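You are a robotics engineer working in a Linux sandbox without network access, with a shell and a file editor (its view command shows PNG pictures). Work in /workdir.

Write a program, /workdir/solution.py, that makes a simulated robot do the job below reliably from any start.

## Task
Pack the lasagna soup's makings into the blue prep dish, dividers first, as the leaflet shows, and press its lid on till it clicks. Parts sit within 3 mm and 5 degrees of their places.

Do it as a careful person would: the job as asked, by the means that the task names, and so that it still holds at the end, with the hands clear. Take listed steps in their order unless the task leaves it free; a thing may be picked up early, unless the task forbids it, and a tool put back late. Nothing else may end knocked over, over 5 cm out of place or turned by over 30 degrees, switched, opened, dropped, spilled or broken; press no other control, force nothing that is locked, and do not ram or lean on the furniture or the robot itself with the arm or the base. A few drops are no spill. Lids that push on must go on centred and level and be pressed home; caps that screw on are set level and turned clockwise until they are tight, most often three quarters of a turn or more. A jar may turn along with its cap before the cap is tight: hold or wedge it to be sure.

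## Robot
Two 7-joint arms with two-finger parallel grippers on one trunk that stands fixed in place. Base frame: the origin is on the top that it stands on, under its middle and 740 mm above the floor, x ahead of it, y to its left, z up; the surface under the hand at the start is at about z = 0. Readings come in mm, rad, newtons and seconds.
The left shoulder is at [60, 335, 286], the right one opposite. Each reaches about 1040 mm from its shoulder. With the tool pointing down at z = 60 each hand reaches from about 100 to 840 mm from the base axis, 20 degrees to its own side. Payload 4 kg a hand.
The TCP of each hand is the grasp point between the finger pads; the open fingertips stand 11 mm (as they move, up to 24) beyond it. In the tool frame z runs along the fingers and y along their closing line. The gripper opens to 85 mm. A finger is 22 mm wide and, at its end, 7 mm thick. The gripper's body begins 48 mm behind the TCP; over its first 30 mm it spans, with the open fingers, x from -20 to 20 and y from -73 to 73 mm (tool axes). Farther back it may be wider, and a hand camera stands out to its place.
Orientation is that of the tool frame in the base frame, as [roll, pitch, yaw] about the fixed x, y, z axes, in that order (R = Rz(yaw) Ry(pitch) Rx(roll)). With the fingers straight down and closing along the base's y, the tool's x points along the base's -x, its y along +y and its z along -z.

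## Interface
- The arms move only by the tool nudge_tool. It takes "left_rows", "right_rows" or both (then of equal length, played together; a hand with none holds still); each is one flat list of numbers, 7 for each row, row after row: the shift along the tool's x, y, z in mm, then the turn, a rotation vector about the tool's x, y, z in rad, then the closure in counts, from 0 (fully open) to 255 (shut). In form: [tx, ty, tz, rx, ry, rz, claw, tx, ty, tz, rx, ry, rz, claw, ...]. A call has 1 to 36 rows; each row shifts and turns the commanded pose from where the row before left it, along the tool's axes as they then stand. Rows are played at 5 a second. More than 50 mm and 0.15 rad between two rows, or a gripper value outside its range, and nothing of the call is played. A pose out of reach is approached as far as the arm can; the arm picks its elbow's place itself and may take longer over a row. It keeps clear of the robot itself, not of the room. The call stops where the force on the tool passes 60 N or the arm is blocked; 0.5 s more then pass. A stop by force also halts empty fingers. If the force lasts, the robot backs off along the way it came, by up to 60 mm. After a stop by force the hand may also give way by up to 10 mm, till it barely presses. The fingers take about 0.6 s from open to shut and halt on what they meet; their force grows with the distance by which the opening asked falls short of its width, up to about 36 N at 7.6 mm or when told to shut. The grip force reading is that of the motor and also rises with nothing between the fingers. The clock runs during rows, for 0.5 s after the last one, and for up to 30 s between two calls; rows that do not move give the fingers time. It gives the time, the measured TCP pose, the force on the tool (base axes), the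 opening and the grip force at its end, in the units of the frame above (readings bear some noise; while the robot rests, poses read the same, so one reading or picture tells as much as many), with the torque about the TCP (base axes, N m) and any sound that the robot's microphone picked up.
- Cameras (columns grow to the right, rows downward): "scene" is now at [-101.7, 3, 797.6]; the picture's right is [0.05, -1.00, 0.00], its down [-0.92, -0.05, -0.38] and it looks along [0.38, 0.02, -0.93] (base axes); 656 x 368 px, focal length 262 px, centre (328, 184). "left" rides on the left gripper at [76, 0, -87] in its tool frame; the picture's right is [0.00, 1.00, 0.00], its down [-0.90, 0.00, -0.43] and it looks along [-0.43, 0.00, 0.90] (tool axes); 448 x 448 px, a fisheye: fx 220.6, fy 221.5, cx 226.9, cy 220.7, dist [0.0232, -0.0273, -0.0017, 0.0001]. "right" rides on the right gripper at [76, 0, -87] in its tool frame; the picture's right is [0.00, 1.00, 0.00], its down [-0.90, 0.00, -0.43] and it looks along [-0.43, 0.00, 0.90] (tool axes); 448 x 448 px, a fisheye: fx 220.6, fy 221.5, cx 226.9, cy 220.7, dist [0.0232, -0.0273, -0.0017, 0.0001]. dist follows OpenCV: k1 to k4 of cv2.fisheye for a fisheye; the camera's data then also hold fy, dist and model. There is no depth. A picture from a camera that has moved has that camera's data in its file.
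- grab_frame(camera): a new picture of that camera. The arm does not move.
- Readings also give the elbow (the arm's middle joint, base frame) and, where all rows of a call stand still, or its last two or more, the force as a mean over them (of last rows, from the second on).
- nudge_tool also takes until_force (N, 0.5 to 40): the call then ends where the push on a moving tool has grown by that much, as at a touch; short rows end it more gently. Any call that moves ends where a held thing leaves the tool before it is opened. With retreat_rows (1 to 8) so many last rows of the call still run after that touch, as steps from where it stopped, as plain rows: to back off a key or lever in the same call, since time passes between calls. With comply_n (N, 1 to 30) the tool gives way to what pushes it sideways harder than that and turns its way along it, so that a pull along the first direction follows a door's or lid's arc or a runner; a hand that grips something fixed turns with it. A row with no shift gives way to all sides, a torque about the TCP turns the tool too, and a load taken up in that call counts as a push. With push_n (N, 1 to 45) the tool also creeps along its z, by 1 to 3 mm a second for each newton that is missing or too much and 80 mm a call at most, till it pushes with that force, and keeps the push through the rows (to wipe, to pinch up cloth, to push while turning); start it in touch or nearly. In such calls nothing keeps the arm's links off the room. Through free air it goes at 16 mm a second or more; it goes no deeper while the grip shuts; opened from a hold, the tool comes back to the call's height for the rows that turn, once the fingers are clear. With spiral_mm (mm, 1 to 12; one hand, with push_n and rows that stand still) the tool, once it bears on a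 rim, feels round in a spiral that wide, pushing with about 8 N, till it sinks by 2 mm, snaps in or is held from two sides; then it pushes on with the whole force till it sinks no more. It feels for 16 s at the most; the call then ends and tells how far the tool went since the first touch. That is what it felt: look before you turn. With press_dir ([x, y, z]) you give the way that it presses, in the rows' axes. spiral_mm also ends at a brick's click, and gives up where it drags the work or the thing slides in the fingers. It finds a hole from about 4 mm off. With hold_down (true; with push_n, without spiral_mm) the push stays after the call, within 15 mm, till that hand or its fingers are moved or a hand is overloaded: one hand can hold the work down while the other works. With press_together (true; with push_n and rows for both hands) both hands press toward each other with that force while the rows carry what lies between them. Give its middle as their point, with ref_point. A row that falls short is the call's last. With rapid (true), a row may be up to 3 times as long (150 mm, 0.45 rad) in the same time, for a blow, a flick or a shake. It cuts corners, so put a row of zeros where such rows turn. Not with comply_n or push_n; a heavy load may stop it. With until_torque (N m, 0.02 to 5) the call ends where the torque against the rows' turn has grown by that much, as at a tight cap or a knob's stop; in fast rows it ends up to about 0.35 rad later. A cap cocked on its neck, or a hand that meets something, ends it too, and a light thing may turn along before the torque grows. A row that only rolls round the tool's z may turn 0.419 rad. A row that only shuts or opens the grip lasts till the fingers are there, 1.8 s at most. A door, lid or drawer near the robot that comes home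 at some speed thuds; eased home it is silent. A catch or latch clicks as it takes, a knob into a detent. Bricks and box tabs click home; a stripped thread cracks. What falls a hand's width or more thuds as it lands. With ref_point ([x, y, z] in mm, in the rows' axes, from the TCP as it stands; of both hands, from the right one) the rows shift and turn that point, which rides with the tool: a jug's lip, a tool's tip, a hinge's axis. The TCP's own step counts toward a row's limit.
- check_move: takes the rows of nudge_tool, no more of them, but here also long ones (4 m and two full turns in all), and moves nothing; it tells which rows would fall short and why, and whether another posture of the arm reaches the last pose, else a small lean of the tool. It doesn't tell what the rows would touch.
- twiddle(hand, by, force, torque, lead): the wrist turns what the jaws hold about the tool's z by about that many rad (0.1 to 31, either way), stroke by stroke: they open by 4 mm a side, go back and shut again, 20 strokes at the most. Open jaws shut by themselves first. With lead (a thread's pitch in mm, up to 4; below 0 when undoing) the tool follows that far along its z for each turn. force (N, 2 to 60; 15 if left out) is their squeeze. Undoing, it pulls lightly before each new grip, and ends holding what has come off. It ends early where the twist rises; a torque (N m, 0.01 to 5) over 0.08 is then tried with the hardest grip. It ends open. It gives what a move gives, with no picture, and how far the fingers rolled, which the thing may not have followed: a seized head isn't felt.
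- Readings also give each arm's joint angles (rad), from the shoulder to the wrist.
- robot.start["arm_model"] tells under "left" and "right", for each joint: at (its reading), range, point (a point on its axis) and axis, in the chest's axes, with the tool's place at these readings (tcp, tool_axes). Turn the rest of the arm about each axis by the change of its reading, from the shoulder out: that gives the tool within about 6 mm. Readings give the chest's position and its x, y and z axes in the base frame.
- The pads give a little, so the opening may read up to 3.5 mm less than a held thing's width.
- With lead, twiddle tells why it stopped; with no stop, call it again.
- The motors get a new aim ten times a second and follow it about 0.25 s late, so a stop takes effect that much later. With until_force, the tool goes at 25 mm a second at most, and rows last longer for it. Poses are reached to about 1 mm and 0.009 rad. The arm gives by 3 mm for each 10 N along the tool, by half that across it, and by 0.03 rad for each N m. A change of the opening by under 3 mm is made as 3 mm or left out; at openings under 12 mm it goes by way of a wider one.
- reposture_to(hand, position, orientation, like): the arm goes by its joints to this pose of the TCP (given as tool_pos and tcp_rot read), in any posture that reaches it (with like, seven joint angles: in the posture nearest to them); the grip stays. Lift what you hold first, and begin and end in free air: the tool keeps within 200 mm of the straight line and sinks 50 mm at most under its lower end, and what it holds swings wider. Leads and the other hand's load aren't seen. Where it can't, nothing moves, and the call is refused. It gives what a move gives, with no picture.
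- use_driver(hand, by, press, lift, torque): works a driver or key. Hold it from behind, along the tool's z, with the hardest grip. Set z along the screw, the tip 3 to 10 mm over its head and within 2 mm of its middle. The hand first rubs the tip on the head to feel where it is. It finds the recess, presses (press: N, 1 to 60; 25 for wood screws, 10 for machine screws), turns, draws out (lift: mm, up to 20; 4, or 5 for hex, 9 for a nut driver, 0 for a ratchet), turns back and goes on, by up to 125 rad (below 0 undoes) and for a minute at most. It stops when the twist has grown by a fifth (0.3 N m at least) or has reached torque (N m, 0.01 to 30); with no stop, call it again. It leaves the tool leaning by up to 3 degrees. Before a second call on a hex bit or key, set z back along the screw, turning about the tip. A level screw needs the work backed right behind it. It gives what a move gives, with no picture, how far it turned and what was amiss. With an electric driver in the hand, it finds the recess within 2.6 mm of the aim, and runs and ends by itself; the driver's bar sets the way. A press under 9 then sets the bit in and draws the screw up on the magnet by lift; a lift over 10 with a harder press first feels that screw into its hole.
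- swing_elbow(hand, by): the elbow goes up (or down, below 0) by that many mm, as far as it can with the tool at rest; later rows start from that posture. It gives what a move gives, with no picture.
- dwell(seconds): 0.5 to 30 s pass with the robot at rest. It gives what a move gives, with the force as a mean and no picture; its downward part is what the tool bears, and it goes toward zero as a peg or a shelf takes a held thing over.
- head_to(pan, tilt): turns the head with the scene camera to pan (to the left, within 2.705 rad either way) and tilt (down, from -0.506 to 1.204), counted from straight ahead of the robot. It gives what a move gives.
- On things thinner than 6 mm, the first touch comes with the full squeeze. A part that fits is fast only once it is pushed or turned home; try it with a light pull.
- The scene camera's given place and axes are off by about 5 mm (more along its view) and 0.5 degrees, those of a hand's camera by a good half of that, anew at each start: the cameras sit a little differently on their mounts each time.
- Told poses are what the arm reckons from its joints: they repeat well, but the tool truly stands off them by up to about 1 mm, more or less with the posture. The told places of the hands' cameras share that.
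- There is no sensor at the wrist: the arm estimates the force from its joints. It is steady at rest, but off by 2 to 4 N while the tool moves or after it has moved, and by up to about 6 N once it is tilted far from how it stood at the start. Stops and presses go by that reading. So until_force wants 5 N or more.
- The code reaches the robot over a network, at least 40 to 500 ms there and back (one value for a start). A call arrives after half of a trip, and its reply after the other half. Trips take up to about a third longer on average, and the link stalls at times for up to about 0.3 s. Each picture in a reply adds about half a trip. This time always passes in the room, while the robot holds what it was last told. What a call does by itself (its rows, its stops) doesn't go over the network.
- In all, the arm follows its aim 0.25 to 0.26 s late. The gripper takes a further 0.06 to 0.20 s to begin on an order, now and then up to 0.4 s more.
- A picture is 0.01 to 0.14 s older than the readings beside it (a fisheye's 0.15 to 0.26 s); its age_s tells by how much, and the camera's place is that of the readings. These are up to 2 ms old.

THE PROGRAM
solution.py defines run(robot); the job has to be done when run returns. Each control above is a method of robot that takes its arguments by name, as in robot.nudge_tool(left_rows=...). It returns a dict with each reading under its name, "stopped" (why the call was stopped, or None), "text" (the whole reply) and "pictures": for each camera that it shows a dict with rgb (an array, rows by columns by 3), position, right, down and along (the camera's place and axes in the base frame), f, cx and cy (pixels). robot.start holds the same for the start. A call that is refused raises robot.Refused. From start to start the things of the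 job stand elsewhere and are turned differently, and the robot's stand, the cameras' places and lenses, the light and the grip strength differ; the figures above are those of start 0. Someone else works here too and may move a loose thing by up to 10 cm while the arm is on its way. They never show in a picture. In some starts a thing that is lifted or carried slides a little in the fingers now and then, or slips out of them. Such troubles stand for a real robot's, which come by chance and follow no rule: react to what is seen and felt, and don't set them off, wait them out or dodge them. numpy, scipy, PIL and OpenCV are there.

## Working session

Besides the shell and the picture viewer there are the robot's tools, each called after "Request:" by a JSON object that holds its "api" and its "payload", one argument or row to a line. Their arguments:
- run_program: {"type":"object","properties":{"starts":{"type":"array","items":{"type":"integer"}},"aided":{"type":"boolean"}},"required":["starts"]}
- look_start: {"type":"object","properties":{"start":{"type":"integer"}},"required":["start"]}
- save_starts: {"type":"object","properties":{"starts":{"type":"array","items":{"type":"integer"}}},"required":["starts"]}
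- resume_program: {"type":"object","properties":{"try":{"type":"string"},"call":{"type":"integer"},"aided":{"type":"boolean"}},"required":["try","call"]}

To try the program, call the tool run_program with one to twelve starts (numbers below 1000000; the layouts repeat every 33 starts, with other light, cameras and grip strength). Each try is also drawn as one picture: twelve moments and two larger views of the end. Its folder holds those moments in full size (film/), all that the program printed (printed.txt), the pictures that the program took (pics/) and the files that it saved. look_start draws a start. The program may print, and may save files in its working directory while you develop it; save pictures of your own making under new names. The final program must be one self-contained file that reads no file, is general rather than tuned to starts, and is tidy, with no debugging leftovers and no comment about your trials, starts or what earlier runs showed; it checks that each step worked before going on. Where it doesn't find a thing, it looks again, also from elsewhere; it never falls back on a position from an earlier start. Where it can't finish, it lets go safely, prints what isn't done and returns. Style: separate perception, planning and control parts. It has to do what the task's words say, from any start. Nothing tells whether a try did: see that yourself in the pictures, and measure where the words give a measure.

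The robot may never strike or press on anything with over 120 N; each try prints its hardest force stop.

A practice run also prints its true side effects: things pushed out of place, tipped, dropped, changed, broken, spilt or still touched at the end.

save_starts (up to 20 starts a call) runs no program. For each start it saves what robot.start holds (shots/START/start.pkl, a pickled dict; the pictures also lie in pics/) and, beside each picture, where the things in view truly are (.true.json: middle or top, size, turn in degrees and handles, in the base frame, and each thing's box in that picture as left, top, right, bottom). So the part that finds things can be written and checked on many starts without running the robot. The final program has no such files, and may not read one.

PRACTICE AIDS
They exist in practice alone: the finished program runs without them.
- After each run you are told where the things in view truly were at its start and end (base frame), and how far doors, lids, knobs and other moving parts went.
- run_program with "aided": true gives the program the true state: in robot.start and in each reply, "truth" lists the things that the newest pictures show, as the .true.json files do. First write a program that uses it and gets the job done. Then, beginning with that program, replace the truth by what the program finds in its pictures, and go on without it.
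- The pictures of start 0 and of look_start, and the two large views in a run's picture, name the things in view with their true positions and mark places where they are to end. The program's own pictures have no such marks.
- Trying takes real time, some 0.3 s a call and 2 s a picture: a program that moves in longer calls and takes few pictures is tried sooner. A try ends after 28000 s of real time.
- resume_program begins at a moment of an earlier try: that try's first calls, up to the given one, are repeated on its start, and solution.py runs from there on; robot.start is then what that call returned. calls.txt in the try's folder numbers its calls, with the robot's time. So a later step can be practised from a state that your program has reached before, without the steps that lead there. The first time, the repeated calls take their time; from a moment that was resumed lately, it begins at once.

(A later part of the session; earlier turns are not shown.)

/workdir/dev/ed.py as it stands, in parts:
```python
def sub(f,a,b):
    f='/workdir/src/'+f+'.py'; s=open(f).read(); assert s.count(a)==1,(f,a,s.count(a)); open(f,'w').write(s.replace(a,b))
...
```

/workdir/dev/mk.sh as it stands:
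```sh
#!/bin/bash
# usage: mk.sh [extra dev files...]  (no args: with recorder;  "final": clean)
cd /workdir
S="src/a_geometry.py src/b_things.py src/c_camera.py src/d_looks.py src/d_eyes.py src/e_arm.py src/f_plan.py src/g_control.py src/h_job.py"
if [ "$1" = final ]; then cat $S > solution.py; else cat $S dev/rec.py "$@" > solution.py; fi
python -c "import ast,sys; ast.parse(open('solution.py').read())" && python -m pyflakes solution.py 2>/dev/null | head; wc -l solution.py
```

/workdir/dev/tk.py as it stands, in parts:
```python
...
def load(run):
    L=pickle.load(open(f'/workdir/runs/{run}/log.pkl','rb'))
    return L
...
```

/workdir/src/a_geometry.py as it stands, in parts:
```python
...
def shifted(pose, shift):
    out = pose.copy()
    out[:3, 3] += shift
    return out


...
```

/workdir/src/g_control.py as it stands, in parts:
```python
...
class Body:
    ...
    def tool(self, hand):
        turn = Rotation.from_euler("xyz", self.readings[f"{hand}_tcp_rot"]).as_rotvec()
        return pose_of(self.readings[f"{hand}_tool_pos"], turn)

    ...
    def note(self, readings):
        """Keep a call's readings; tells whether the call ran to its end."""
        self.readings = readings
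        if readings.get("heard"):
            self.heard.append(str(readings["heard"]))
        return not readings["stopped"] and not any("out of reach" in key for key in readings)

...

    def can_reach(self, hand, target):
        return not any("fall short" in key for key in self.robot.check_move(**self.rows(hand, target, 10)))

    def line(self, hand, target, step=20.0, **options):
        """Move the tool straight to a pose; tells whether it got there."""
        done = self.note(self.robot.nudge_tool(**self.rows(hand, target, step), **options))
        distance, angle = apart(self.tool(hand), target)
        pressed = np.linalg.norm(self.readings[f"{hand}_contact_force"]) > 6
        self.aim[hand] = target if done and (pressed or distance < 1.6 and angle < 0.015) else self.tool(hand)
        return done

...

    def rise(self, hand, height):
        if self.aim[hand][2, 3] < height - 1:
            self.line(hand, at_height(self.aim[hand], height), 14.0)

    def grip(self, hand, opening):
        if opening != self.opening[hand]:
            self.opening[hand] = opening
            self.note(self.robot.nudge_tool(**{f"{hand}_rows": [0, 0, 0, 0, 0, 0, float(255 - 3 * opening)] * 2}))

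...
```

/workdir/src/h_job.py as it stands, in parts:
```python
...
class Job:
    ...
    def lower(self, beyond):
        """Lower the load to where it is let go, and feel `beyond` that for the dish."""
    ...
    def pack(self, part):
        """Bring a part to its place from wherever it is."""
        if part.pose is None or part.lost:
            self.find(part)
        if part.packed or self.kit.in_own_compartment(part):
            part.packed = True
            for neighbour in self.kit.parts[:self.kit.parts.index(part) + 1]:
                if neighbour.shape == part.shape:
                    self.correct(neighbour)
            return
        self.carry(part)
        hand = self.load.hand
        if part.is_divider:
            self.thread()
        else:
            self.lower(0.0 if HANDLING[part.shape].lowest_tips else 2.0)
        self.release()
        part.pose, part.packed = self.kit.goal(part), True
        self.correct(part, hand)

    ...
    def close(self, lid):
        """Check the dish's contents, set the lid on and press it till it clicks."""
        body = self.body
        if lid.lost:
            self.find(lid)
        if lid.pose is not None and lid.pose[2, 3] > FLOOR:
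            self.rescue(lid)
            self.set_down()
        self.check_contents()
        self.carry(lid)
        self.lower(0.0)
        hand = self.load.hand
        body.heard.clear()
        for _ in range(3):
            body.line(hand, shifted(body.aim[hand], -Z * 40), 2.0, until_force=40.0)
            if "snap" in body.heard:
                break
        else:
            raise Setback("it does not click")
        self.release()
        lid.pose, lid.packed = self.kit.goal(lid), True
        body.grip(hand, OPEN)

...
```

```bash
cd /workdir; python - <<'E'
import pickle,glob,collections
for f in sorted(glob.glob('runs/03[01]_*/rec.pkl'))+['runs/036_start16/rec.pkl']:
    d=pickle.load(open(f,'rb')); C=d['calls']
    print(f)
    for i,(n,kw,r) in enumerate(C):
        if kw.get('until_force')==40 or (C[i-1][1].get('until_force')==40) or r.get('heard') in('snap','pop'):
            h='left' if r.get('left_finger_gap',85)<60 else 'right'
            print('  ',i+1,n,kw.get('until_force'),(r.get('stopped') or '')[:18],r.get('heard'),r.get('time_s'),r.get(h+'_tool_pos'),r.get(h+'_contact_force'),r.get(h+'_finger_gap'))
        if i>330 and '036' in f: break
E
```

```text
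runs/030_start16/rec.pkl
   214 nudge_tool 40.0 stopped in row 11  None 363.6 [300.4, 156.5, 85.1] [0.3, -0.5, 2.8] 33.7
   215 nudge_tool 40.0 stopped in row 10  None 366.2 [300.3, 156.7, 85.1] [-0.5, 0.0, 3.9] 33.7
   216 nudge_tool None  snap 368.8 [300.4, 156.7, 85.1] [0.9, -0.4, -1.3] 38.1
runs/031_start10/rec.pkl
   193 nudge_tool 40.0 stopped in row 13  snap 323.5 [518.3, 3.2, 87.1] [-2.2, -1.1, 1.0] 33.6
   194 nudge_tool None  None 325.2 [518.8, 4.0, 86.9] [-1.6, 1.4, 1.1] 38.1
runs/031_start12/rec.pkl
   244 nudge_tool 40.0 stopped in row 13  None 418.0 [149.0, 74.1, 85.3] [1.0, -0.3, 4.2] 33.7
   245 nudge_tool 40.0 stopped in row 11  None 420.9 [148.6, 73.7, 84.2] [0.7, 0.5, 1.9] 33.7
   246 nudge_tool None  snap 422.4 [148.8, 72.7, 84.1] [0.6, 0.2, -0.3] 37.4
runs/031_start18/rec.pkl
   207 nudge_tool 40.0 stopped in row 13  None 369.4 [439.7, -86.9, 85.7] [0.2, 0.2, 3.8] 33.6
   208 nudge_tool 40.0 stopped in row 11  None 372.4 [439.7, -86.9, 85.7] [0.3, -0.7, 4.8] 33.6
   209 nudge_tool None  snap 374.2 [439.7, -87.0, 85.6] [1.2, -0.2, -0.1] 38.0
runs/031_start19/rec.pkl
   231 nudge_tool 40.0 stopped in row 12  None 329.6 [371.3, -88.6, 85.1] [1.1, -0.8, 2.4] 33.6
   232 nudge_tool 40.0 stopped in row 11  None 332.3 [371.3, -88.8, 84.1] [0.2, -1.7, 3.6] 33.6
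   233 nudge_tool None  snap 333.5 [371.3, -89.7, 83.8] [1.1, -0.3, -1.1] 37.2
runs/031_start20/rec.pkl
   217 nudge_tool 40.0 stopped in row 14  None 375.7 [451.5, -130.8, 85.4] [-1.4, 0.5, 2.7] 33.5
   218 nudge_tool 40.0 stopped in row 11  None 378.7 [451.6, -131.2, 84.1] [-0.9, 1.3, -1.6] 33.5
   219 nudge_tool None  snap 380.1 [451.1, -131.1, 84.1] [-0.5, 1.2, 0.6] 37.2
runs/031_start21/rec.pkl
   210 nudge_tool 40.0 stopped in row 12  None 327.5 [322.3, -98.3, 85.0] [-0.6, -0.8, 2.5] 33.6
   211 nudge_tool 40.0 stopped in row 10  None 330.1 [322.0, -98.6, 83.8] [-0.8, 1.0, 1.0] 33.6
   212 nudge_tool None  snap 331.3 [321.9, -98.9, 83.8] [-0.2, 0.6, -0.8] 37.2
runs/031_start22/rec.pkl
   213 nudge_tool 40.0 stopped in row 13  snap 361.1 [409.6, 115.4, 86.5] [0.1, -2.0, 1.4] 33.6
   214 nudge_tool None  None 362.7 [409.9, 115.5, 86.4] [0.3, -1.5, 0.5] 37.9
runs/031_start23/rec.pkl
   230 nudge_tool 40.0 stopped in row 13  None 357.9 [428.6, 2.4, 85.9] [-1.0, -0.3, 2.1] 33.5
   231 nudge_tool 40.0 stopped in row 12  None 360.9 [428.9, 2.3, 84.6] [-0.2, -0.9, -0.9] 33.5
   232 nudge_tool None  snap 362.1 [428.4, 1.2, 84.2] [-1.0, -0.6, -1.9] 38.1
runs/031_start24/rec.pkl
   216 nudge_tool 40.0 stopped in row 12  None 337.2 [251.9, -56.4, 85.1] [-1.4, -0.4, 4.5] 33.7
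   217 nudge_tool 40.0 stopped in row 10  None 339.8 [251.9, -56.6, 85.1] [-0.9, 0.1, 4.6] 33.7
   218 nudge_tool None  snap 341.8 [251.8, -56.8, 85.1] [-0.9, 0.2, -0.8] 37.6
runs/031_start25/rec.pkl
   240 nudge_tool 40.0 stopped in row 13  None 455.4 [380.9, -18.0, 85.6] [-0.9, -0.9, 3.8] 33.5
   241 nudge_tool 40.0 stopped in row 11  None 458.6 [380.7, -18.1, 84.7] [-1.3, -1.2, 2.0] 33.5
   242 nudge_tool None  snap 461.1 [381.1, -18.9, 84.4] [0.3, -2.3, 3.7] 37.1
runs/031_start26/rec.pkl
   232 nudge_tool 40.0 stopped in row 16  snap 371.9 [367.6, 197.6, 84.3] [0.9, 0.6, 0.6] 33.7
   233 nudge_tool None  None 373.8 [367.5, 197.6, 84.2] [1.3, -0.4, 0.8] 38.1
runs/031_start8/rec.pkl
   273 nudge_tool 40.0 stopped in row 15  None 477.4 [335.3, -17.3, 87.0] [0.2, -1.9, 3.7] 33.6
   274 nudge_tool 40.0 stopped in row 11  None 480.3 [335.4, -17.5, 86.8] [1.2, -2.9, 2.8] 33.6
   275 nudge_tool None  None 482.4 [335.3, -17.5, 86.8] [2.3, -1.7, -0.2] 38.1
runs/036_start16/rec.pkl
   224 nudge_tool 40.0 stopped in row 10  None 383.0 [299.1, 157.0, 87.8] [0.5, -0.9, -0.5] 33.7
   225 nudge_tool 40.0 stopped in row 10  None 385.6 [298.8, 157.2, 87.3] [1.1, 0.0, 1.9] 33.7
   226 nudge_tool 40.0 stopped in row 11  None 388.5 [298.4, 157.5, 84.2] [1.8, -0.1, -0.9] 33.7
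   227 dwell None  snap 389.7 [298.4, 157.5, 84.3] [0.4, 0.7, -1.8] 33.7
   228 nudge_tool None  pop 391.5 [299.2, 157.0, 135.2] [1.2, -0.1, -3.2] 33.7
   269 nudge_tool 40.0 stopped in row 9 ( None 463.8 [298.7, 156.9, 87.3] [2.0, 0.4, -0.9] 33.7
   270 nudge_tool 40.0 stopped in row 9 ( None 466.2 [298.5, 157.0, 88.4] [0.8, 0.7, 3.8] 33.7
   271 nudge_tool 40.0 stopped in row 11  None 469.2 [299.0, 156.7, 84.0] [1.0, 1.5, 5.1] 33.7
   272 dwell None  snap 470.4 [298.8, 156.9, 84.1] [-0.3, -1.4, -1.9] 33.7
   273 nudge_tool None  pop 472.1 [299.5, 156.3, 135.1] [1.5, 0.3, -2.6] 33.7
   314 nudge_tool 40.0 stopped in row 9 ( None 544.5 [298.6, 156.7, 88.5] [0.3, 1.2, 3.7] 33.7
   315 nudge_tool 40.0 stopped in row 11  None 547.5 [299.2, 156.5, 84.0] [-0.2, 0.4, -1.1] 33.7
   316 nudge_tool 40.0 stopped in row 9 ( None 550.0 [298.9, 157.0, 85.2] [0.5, 1.9, 4.8] 33.7
   317 dwell None  None 551.1 [299.0, 156.9, 85.2] [0.4, 1.8, 4.0] 33.7
```

```bash
cd /workdir; cat > solution.py <<'E'
def run(robot):
    def show(t,r): print(t,round(r['time_s'],1),r.get('heard'),(r.get('stopped') or '')[:30],r['left_tool_pos'],r['left_contact_force'],r['left_wrist_torque'],[ (x['centre'],x['tilt']) for x in r.get('truth',[]) if x['name']=='dish lid'])
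    still=[0,0,0,0,0,0,255.]
    for k in range(4):
        show('push',robot.nudge_tool(left_rows=still*8,push_n=40))
        show('dwell',robot.dwell(seconds=0.5))
    print(robot.nudge_tool(left_rows=still*8,push_n=40)['text'])
E
```

```text
(no output)
```

Request:
{"api": "resume_program", "payload": {
  "try": "036_start16",
  "call": 223,
  "aided": true
}}

```text
start 16: the program ran to its end; ended at 397 s after 9 calls; force stops 0; side effects: prep lid is still touched; picture: runs/037_start16/film.png
truly, at the start (base frame, mm): prep dish middle [300.0, 157.0, 29.0], turned 166.0 degrees; long divider middle [171.0, -115.0, 30.0], turned -91.0 degrees; short divider middle [123.0, -115.0, 30.0], turned -91.0 degrees; browned sausage middle [408.0, 423.0, 19.0], turned -67.0 degrees; browned sausage middle [455.0, 440.0, 19.0], turned -72.0 degrees; lasagna noodle bundle middle [-1.0, 169.0, 13.0], turned 84.0 degrees; onion tub middle [120.0, 175.0, 21.0], turned 153.0 degrees; spinach tub middle [283.0, 316.0, 21.0], turned -52.0 degrees; dish lid middle [299.0, -184.0, 17.0], turned 89.0 degrees; leaflet middle [603.0, 92.0, 133.0], turned -89.0 degrees; oblong plate middle [431.0, 432.0, 6.0], turned -70.0 degrees; divider holder middle [147.0, -115.0, 10.0], turned -91.0 degrees
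truly, at the end (base frame, mm): prep dish middle [299.0, 157.0, 29.0], turned 166.0 degrees; long divider middle [299.0, 157.0, 30.0], turned 166.0 degrees; short divider middle [270.0, 164.0, 30.0], turned -104.0 degrees; browned sausage middle [322.0, 96.0, 20.0], turned 166.0 degrees; browned sausage middle [333.0, 126.0, 20.0], turned 167.0 degrees; lasagna noodle bundle middle [347.0, 184.0, 19.0], turned -14.0 degrees; onion tub middle [224.0, 137.0, 27.0], turned 124.0 degrees; spinach tub middle [243.0, 210.0, 27.0], turned -80.0 degrees; dish lid middle [299.0, 157.0, 67.0], turned 166.0 degrees; leaflet middle [603.0, 92.0, 133.0], turned -89.0 degrees; oblong plate middle [431.0, 432.0, 6.0], turned -70.0 degrees; divider holder middle [147.0, -115.0, 10.0], turned -90.0 degrees
push 382.7 snap  [298.4, 157.0, 87.4] [-6.2, 4.5, 39.4] [0.31, 0.11, -0.26] [([299.0, 157.0, 67.0], 0)]
dwell 383.9 None  [298.5, 157.0, 87.4] [-6.1, 4.5, 38.9] [0.31, 0.09, -0.22] [([299.0, 157.0, 67.0], 0)]
push 386.2 None  [298.5, 157.0, 87.4] [-5.8, 4.1, 38.9] [0.35, 0.12, -0.22] [([299.0, 157.0, 67.0], 0)]
dwell 387.4 None  [298.6, 156.9, 87.3] [-6.1, 4.4, 39.0] [0.28, 0.08, -0.23] [([299.0, 157.0, 67.0], 0)]
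push 389.7 None  [298.6, 156.9, 87.3] [-6.0, 4.1, 36.5] [0.26, 0.1, -0.22] [([299.0, 157.0, 67.0], 0)]
dwell 390.9 None  [298.6, 156.9, 87.3] [-6.0, 4.4, 36.6] [0.25, 0.07, -0.15] [([299.0, 157.0, 67.0], 0)]
push 393.2 None  [298.7, 156.8, 87.2] [-5.9, 4.3, 36.9] [0.26, 0.1, -0.31] [([299.0, 157.0, 67.0], 0)]
dwell 394.4 None  [298.7, 156.8, 87.2] [-6.1, 4.0, 36.9] [0.33, 0.06, -0.35] [([299.0, 157.0, 67.0], 0)]
time_s: 396.7
left_tool_pos: [298.8, 156.8, 87.2]
left_tcp_rot: [3.14, -0.005, -0.236]
left_contact_force: [-5.9, 4.2, 37.0]
left_mean force: [-6.17, 4.42, 38.61]
left_wrist_torque: [0.37, 0.06, -0.25]
left_finger_gap: 33.7
left_gripper_force: 40.9
left_joint angles: [0.621, 0.372, -0.002, 2.307, 0.003, 0.457, -0.393]
left_elbow: [187.1, 245.2, 678.0]
right_tool_pos: [409.5, -257.1, 925.6]
right_tcp_rot: [-1.751, -0.141, -1.345]
right_contact_force: [1.1, 0.2, -0.7]
right_mean force: [1.09, 0.3, -0.76]
right_wrist_torque: [-0.01, -0.06, -0.16]
right_finger_gap: 85.3
right_gripper_force: 0.0
right_joint angles: [0.187, -0.204, -0.009, 0.658, -0.003, 1.295, -1.426]
right_elbow: [-22.9, -351.0, 698.0]
left joints allow a turn about the tool's z of: [4.712, -4.014]
chest position: [-0.1, -0.0, 285.8]
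chest axes: [[1.0, 0.0, 0.0004], [0.0, 1.0, 0.0002], [-0.0004, -0.0002, 1.0]]
head pan, tilt: [0.0, 1.051]
```

```bash
cd /workdir; cat dev/ed.py; python - <<'E'
import sys; sys.path.insert(0,'dev')
from ed import *
sub('src/g_control.py','''    def rise(self, hand, height):''','''    def press(self, hand, force):
        """Bear straight down with a force for a while, then ease off."""
        down = (self.aim[hand][:3, :3].T @ -Z).tolist()
        for push, count in ((force, 12), (2.0, 5)):
            self.note(self.robot.nudge_tool(**self.still(hand, count), push_n=push, press_dir=down))
        self.aim[hand] = self.tool(hand)

    def rise(self, hand, height):''')
sub('src/g_control.py','''nudge_tool(**{f"{hand}_rows": [0, 0, 0, 0, 0, 0, float(255 - 3 * opening)] * 2}))''','''nudge_tool(**self.still(hand, 2)))''')
sub('src/g_control.py','''    def can_reach(self''','''    def still(self, hand, count):
        return {f"{hand}_rows": [0, 0, 0, 0, 0, 0, float(255 - 3 * self.opening[hand])] * count}

    def can_reach(self''')
sub('src/h_job.py','''        self.lower(0.0)
        hand = self.load.hand
        body.heard.clear()
        for _ in range(3):
            body.line(hand, shifted(body.aim[hand], -Z * 40), 2.0, until_force=40.0)
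            if''','''        hand = self.load.hand
        body.heard.clear()
        self.lower(0.0)
        for force in (40.0, 45.0):
            body.press(hand, force)
            if''')
E
dev/mk.sh
```

```text
def sub(f,a,b):
    f='/workdir/src/'+f+'.py'; s=open(f).read(); assert s.count(a)==1,(f,a,s.count(a)); open(f,'w').write(s.replace(a,b))
def cut(f,a,b,new=''):
    f='/workdir/src/'+f+'.py'; s=open(f).read(); i=s.index(a); j=s.index(b,i) if b else len(s); open(f,'w').write(s[:i]+new+s[j:])
2165 solution.pyTraceback (most recent call last):
  File "<stdin>", line 3, in <module>
  File "/workdir/dev/ed.py", line 2, in sub
    f='/workdir/src/'+f+'.py'; s=open(f).read(); assert s.count(a)==1,(f,a,s.count(a)); open(f,'w').write(s.replace(a,b))
                                 ~~~~^^^
FileNotFoundError: [Errno 2] No such file or directory: '/workdir/src/src/g_control.py.py'
```

Request:
{"api": "run_program", "payload": {
  "starts": [10,28,8,18],
  "aided": true
}}

```text
start 10: the program ran to its end; ended at 485 s after 264 calls; force stops 0; side effects: none; picture: runs/038_start10/film.png
truly, at the start (base frame, mm): prep dish middle [522.0, 2.0, 29.0], turned 169.0 degrees; long divider middle [269.0, 168.0, 30.0], turned -171.0 degrees; short divider middle [262.0, 215.0, 30.0], turned -171.0 degrees; browned sausage middle [778.0, -6.0, 19.0], turned 156.0 degrees; browned sausage middle [756.0, -51.0, 19.0], turned 151.0 degrees; lasagna noodle bundle middle [763.0, 225.0, 13.0], turned -52.0 degrees; onion tub middle [625.0, 177.0, 21.0], turned -36.0 degrees; spinach tub middle [504.0, 160.0, 21.0], turned -142.0 degrees; dish lid middle [232.0, -15.0, 17.0], turned -103.0 degrees; divider holder middle [265.0, 192.0, 10.0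], turned -171.0 degrees; leaflet middle [663.0, -291.0, 133.0], turned 179.0 degrees
truly, at the end (base frame, mm): prep dish middle [517.0, 3.0, 29.0], turned 169.0 degrees; long divider middle [517.0, 2.0, 30.0], turned 169.0 degrees; short divider middle [488.0, 8.0, 30.0], turned 79.0 degrees; browned sausage middle [550.0, -26.0, 20.0], turned 169.0 degrees; browned sausage middle [544.0, -59.0, 20.0], turned 168.0 degrees; lasagna noodle bundle middle [562.0, 33.0, 19.0], turned -11.0 degrees; onion tub middle [443.0, -21.0, 27.0], turned -122.0 degrees; spinach tub middle [458.0, 53.0, 27.0], turned 159.0 degrees; dish lid middle [517.0, 3.0, 67.0], turned -11.0 degrees; oblong plate middle [767.0, -29.0, 6.0], turned 153.0 degrees; leaflet middle [663.0, -291.0, 133.0], turned 179.0 degrees; divider holder middle [265.0, 191.0, 10.0], turned -171.0 degrees
  > square long divider call 34
  > rescue first sausage at [760. -44.  19.] tilt 0 (true [-4. -7.  0.] tilt 0) call 84
  > rescue second sausage at [784.  -4.  19.] tilt 0 (true [-6. -2.  0.] tilt 0) call 121
  > drag noodle bundle by [ 2.3 -1.3] yaw 0 wall 0 call 180
All is packed and the lid is on.
TRUE long(-0.2,1.0,0|0,0) shor(0.6,0.6,0|0,1) saus(-0.3,1.7,0|-1,0) saus(0.1,0.2,0|0,0) nood(-0.4,-0.0,0|0,0) onio(0.3,-0.2,0|0,0) spin(-0.3,0.5,0|0,0) lid(0.0,-0.0,0|0,0)
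cpu 21 pics 46

start 28: the program ran to its end; ended at 471 s after 258 calls; force stops 0; side effects: none; picture: runs/038_start28/film.png
truly, at the start (base frame, mm): prep dish middle [215.0, 143.0, 29.0], turned 23.0 degrees; long divider middle [224.0, -199.0, 30.0], turned -121.0 degrees; short divider middle [183.0, -174.0, 30.0], turned -121.0 degrees; browned sausage middle [383.0, 407.0, 19.0], turned -103.0 degrees; browned sausage middle [432.0, 393.0, 19.0], turned -108.0 degrees; lasagna noodle bundle middle [226.0, 444.0, 13.0], turned 82.0 degrees; onion tub middle [416.0, 236.0, 21.0], turned -12.0 degrees; spinach tub middle [278.0, -51.0, 21.0], turned 86.0 degrees; dish lid middle [491.0, -337.0, 17.0], turned -127.0 degrees; oblong plate middle [408.0, 400.0, 6.0], turned -106.0 degrees; divider holder middle [204.0, -187.0, 10.0], turned -121.0 degrees; leaflet middle [711.0, 45.0, 133.0], turned -89.0 degrees
truly, at the end (base frame, mm): prep dish middle [216.0, 142.0, 29.0], turned 23.0 degrees; long divider middle [216.0, 142.0, 30.0], turned 23.0 degrees; short divider middle [244.0, 154.0, 30.0], turned -67.0 degrees; browned sausage middle [158.0, 177.0, 20.0], turned -157.0 degrees; browned sausage middle [173.0, 146.0, 20.0], turned -157.0 degrees; lasagna noodle bundle middle [195.0, 91.0, 19.0], turned 24.0 degrees; onion tub middle [264.0, 204.0, 27.0], turned -5.0 degrees; spinach tub middle [293.0, 135.0, 27.0], turned 125.0 degrees; dish lid middle [216.0, 142.0, 67.0], turned 23.0 degrees; oblong plate middle [408.0, 400.0, 6.0], turned -106.0 degrees; divider holder middle [203.0, -186.0, 10.0], turned -121.0 degrees
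  > rescue first sausage at [376. 408.  19.] tilt 0 (true [ 7. -1.  0.] tilt 0) call 64
  > rescue second sausage at [424. 396.  19.] tilt 0 (true [ 8. -3.  0.] tilt 0) call 101
  > drag noodle bundle by [ 0.5 -2.4] yaw 1 wall 0 call 170
All is packed and the lid is on.
TRUE long(0.0,-0.0,0|0,0) shor(0.1,-0.5,0|0,0) saus(-1.7,0.9,0|0,0) saus(-0.0,-1.5,0|0,0) nood(-1.3,-0.7,0|1,0) onio(0.1,0.5,0|0,0) spin(1.1,0.9,0|0,0) lid(0.0,-0.0,0|0,0)
cpu 22 pics 44

start 8: the program ran to its end; ended at 496 s after 279 calls; force stops 0; side effects: none; picture: runs/038_start8/film.png
truly, at the start (base frame, mm): prep dish middle [334.0, -17.0, 29.0], turned 108.0 degrees; long divider middle [196.0, -303.0, 30.0], turned -80.0 degrees; short divider middle [149.0, -312.0, 30.0], turned -80.0 degrees; browned sausage middle [439.0, 292.0, 19.0], turned -103.0 degrees; browned sausage middle [487.0, 278.0, 19.0], turned -108.0 degrees; lasagna noodle bundle middle [180.0, 289.0, 13.0], turned 115.0 degrees; onion tub middle [154.0, 85.0, 21.0], turned -17.0 degrees; spinach tub middle [285.0, 206.0, 21.0], turned -144.0 degrees; dish lid middle [418.0, -444.0, 17.0], turned -175.0 degrees; leaflet middle [615.0, -83.0, 133.0], turned -83.0 degrees; oblong plate middle [463.0, 285.0, 6.0], turned -106.0 degrees; divider holder middle [172.0, -307.0, 10.0], turned -80.0 degrees
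truly, at the end (base frame, mm): prep dish middle [335.0, -20.0, 29.0], turned 108.0 degrees; long divider middle [335.0, -20.0, 30.0], turned 108.0 degrees; short divider middle [326.0, 9.0, 30.0], turned -162.0 degrees; browned sausage middle [325.0, -63.0, 20.0], turned -72.0 degrees; browned sausage middle [294.0, -73.0, 20.0], turned 108.0 degrees; lasagna noodle bundle middle [382.0, -46.0, 19.0], turned 108.0 degrees; onion tub middle [279.0, 34.0, 27.0], turned -75.0 degrees; spinach tub middle [350.0, 56.0, 27.0], turned 159.0 degrees; dish lid middle [335.0, -20.0, 67.0], turned -73.0 degrees; leaflet middle [615.0, -83.0, 133.0], turned -83.0 degrees; divider holder middle [172.0, -307.0, 10.0], turned -80.0 degrees; oblong plate middle [463.0, 285.0, 6.0], turned -106.0 degrees
  > square long divider call 32
noodle bundle: it is not in the fingers
  > found noodle bundle at [177. 287.  13.] tilt 0 (true [ 1. -0.  0.] tilt 0) pic 30
  > drag noodle bundle by [-2.3 -0.3] yaw 0 wall 0 call 183
  > drag noodle bundle by [ 2.  -0.9] yaw 0 wall 0 call 192
All is packed and the lid is on.
TRUE long(0.0,0.0,0|0,0) shor(-0.4,-0.4,0|0,1) saus(0.3,1.4,0|0,0) saus(0.2,0.8,0|0,0) nood(-1.3,1.3,0|0,0) onio(1.5,-0.5,0|0,0) spin(-0.1,0.4,0|0,0) lid(0.0,0.0,0|-1,0)
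cpu 27 pics 53

start 18: the program ran to its end; ended at 996 s after 543 calls; force stops 0; side effects: none; picture: runs/038_start18/film.png
truly, at the start (base frame, mm): prep dish middle [439.0, -88.0, 29.0], turned 99.0 degrees; long divider middle [297.0, -260.0, 30.0], turned -83.0 degrees; short divider middle [250.0, -265.0, 30.0], turned -83.0 degrees; browned sausage middle [452.0, 286.0, 19.0], turned -85.0 degrees; browned sausage middle [502.0, 288.0, 19.0], turned -90.0 degrees; lasagna noodle bundle middle [222.0, 131.0, 13.0], turned 20.0 degrees; onion tub middle [325.0, 293.0, 21.0], turned 159.0 degrees; spinach tub middle [464.0, 127.0, 21.0], turned -74.0 degrees; dish lid middle [510.0, -450.0, 17.0], turned 169.0 degrees; leaflet middle [671.0, 54.0, 133.0], turned -90.0 degrees; oblong plate middle [477.0, 287.0, 6.0], turned -88.0 degrees; divider holder middle [274.0, -262.0, 10.0], turned -83.0 degrees
truly, at the end (base frame, mm): prep dish middle [435.0, -90.0, 29.0], turned 99.0 degrees; long divider middle [435.0, -90.0, 30.0], turned 99.0 degrees; short divider middle [430.0, -60.0, 30.0], turned 9.0 degrees; browned sausage middle [419.0, -130.0, 20.0], turned -81.0 degrees; browned sausage middle [387.0, -137.0, 20.0], turned -81.0 degrees; lasagna noodle bundle middle [480.0, -122.0, 19.0], turned -82.0 degrees; onion tub middle [387.0, -29.0, 27.0], turned 93.0 degrees; spinach tub middle [461.0, -18.0, 27.0], turned -110.0 degrees; dish lid middle [435.0, -90.0, 67.0], turned -81.0 degrees; leaflet middle [671.0, 54.0, 133.0], turned -90.0 degrees; divider holder middle [274.0, -262.0, 10.0], turned -83.0 degrees; oblong plate middle [477.0, 287.0, 6.0], turned -88.0 degrees
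lid: it does not click
   heard pop call 218
  > found lid at [ 510. -449.   16.] tilt 0 (true [-0. -0.  0.] tilt 0) pic 46
lid: it does not click
   heard pop call 267
  > found lid at [ 510. -449.   16.] tilt 0 (true [-1.  0.  1.] tilt 0) pic 55
lid: it does not click
   heard pop call 314
  > found lid at [ 509. -450.   16.] tilt 0 (true [-0. -0.  1.] tilt 0) pic 64
lid: it does not click
   heard pop call 361
  > found lid at [ 509. -449.   16.] tilt 0 (true [-0.  0.  1.] tilt 0) pic 73
  > rescue lid at [ 509. -449.   16.] tilt 0 (true [-0.  0.  1.] tilt 0) call 383
lid: it does not click
   heard pop call 418
  > found lid at [ 530. -390.   16.] tilt 0 (true [-1. -0.  0.] tilt 0) pic 82
lid: it does not click
   heard pop call 465
  > found lid at [ 530. -390.   16.] tilt 0 (true [-1. -0.  1.] tilt 0) pic 91
lid: it is not in the fingers
  > found lid at [ 530. -389.   16.] tilt 0 (true [-1.  0.  1.] tilt 0) pic 98
All is packed and the lid is on.
TRUE long(0.0,0.0,0|0,0) shor(0.2,-0.4,0|0,0) saus(-0.9,0.8,0|0,0) saus(1.0,0.1,0|0,0) nood(-0.6,-1.4,0|-1,0) onio(-0.1,-0.3,0|0,0) spin(0.1,1.4,0|0,0) lid(0.0,0.0,0|0,0)
cpu 85 pics 104
```

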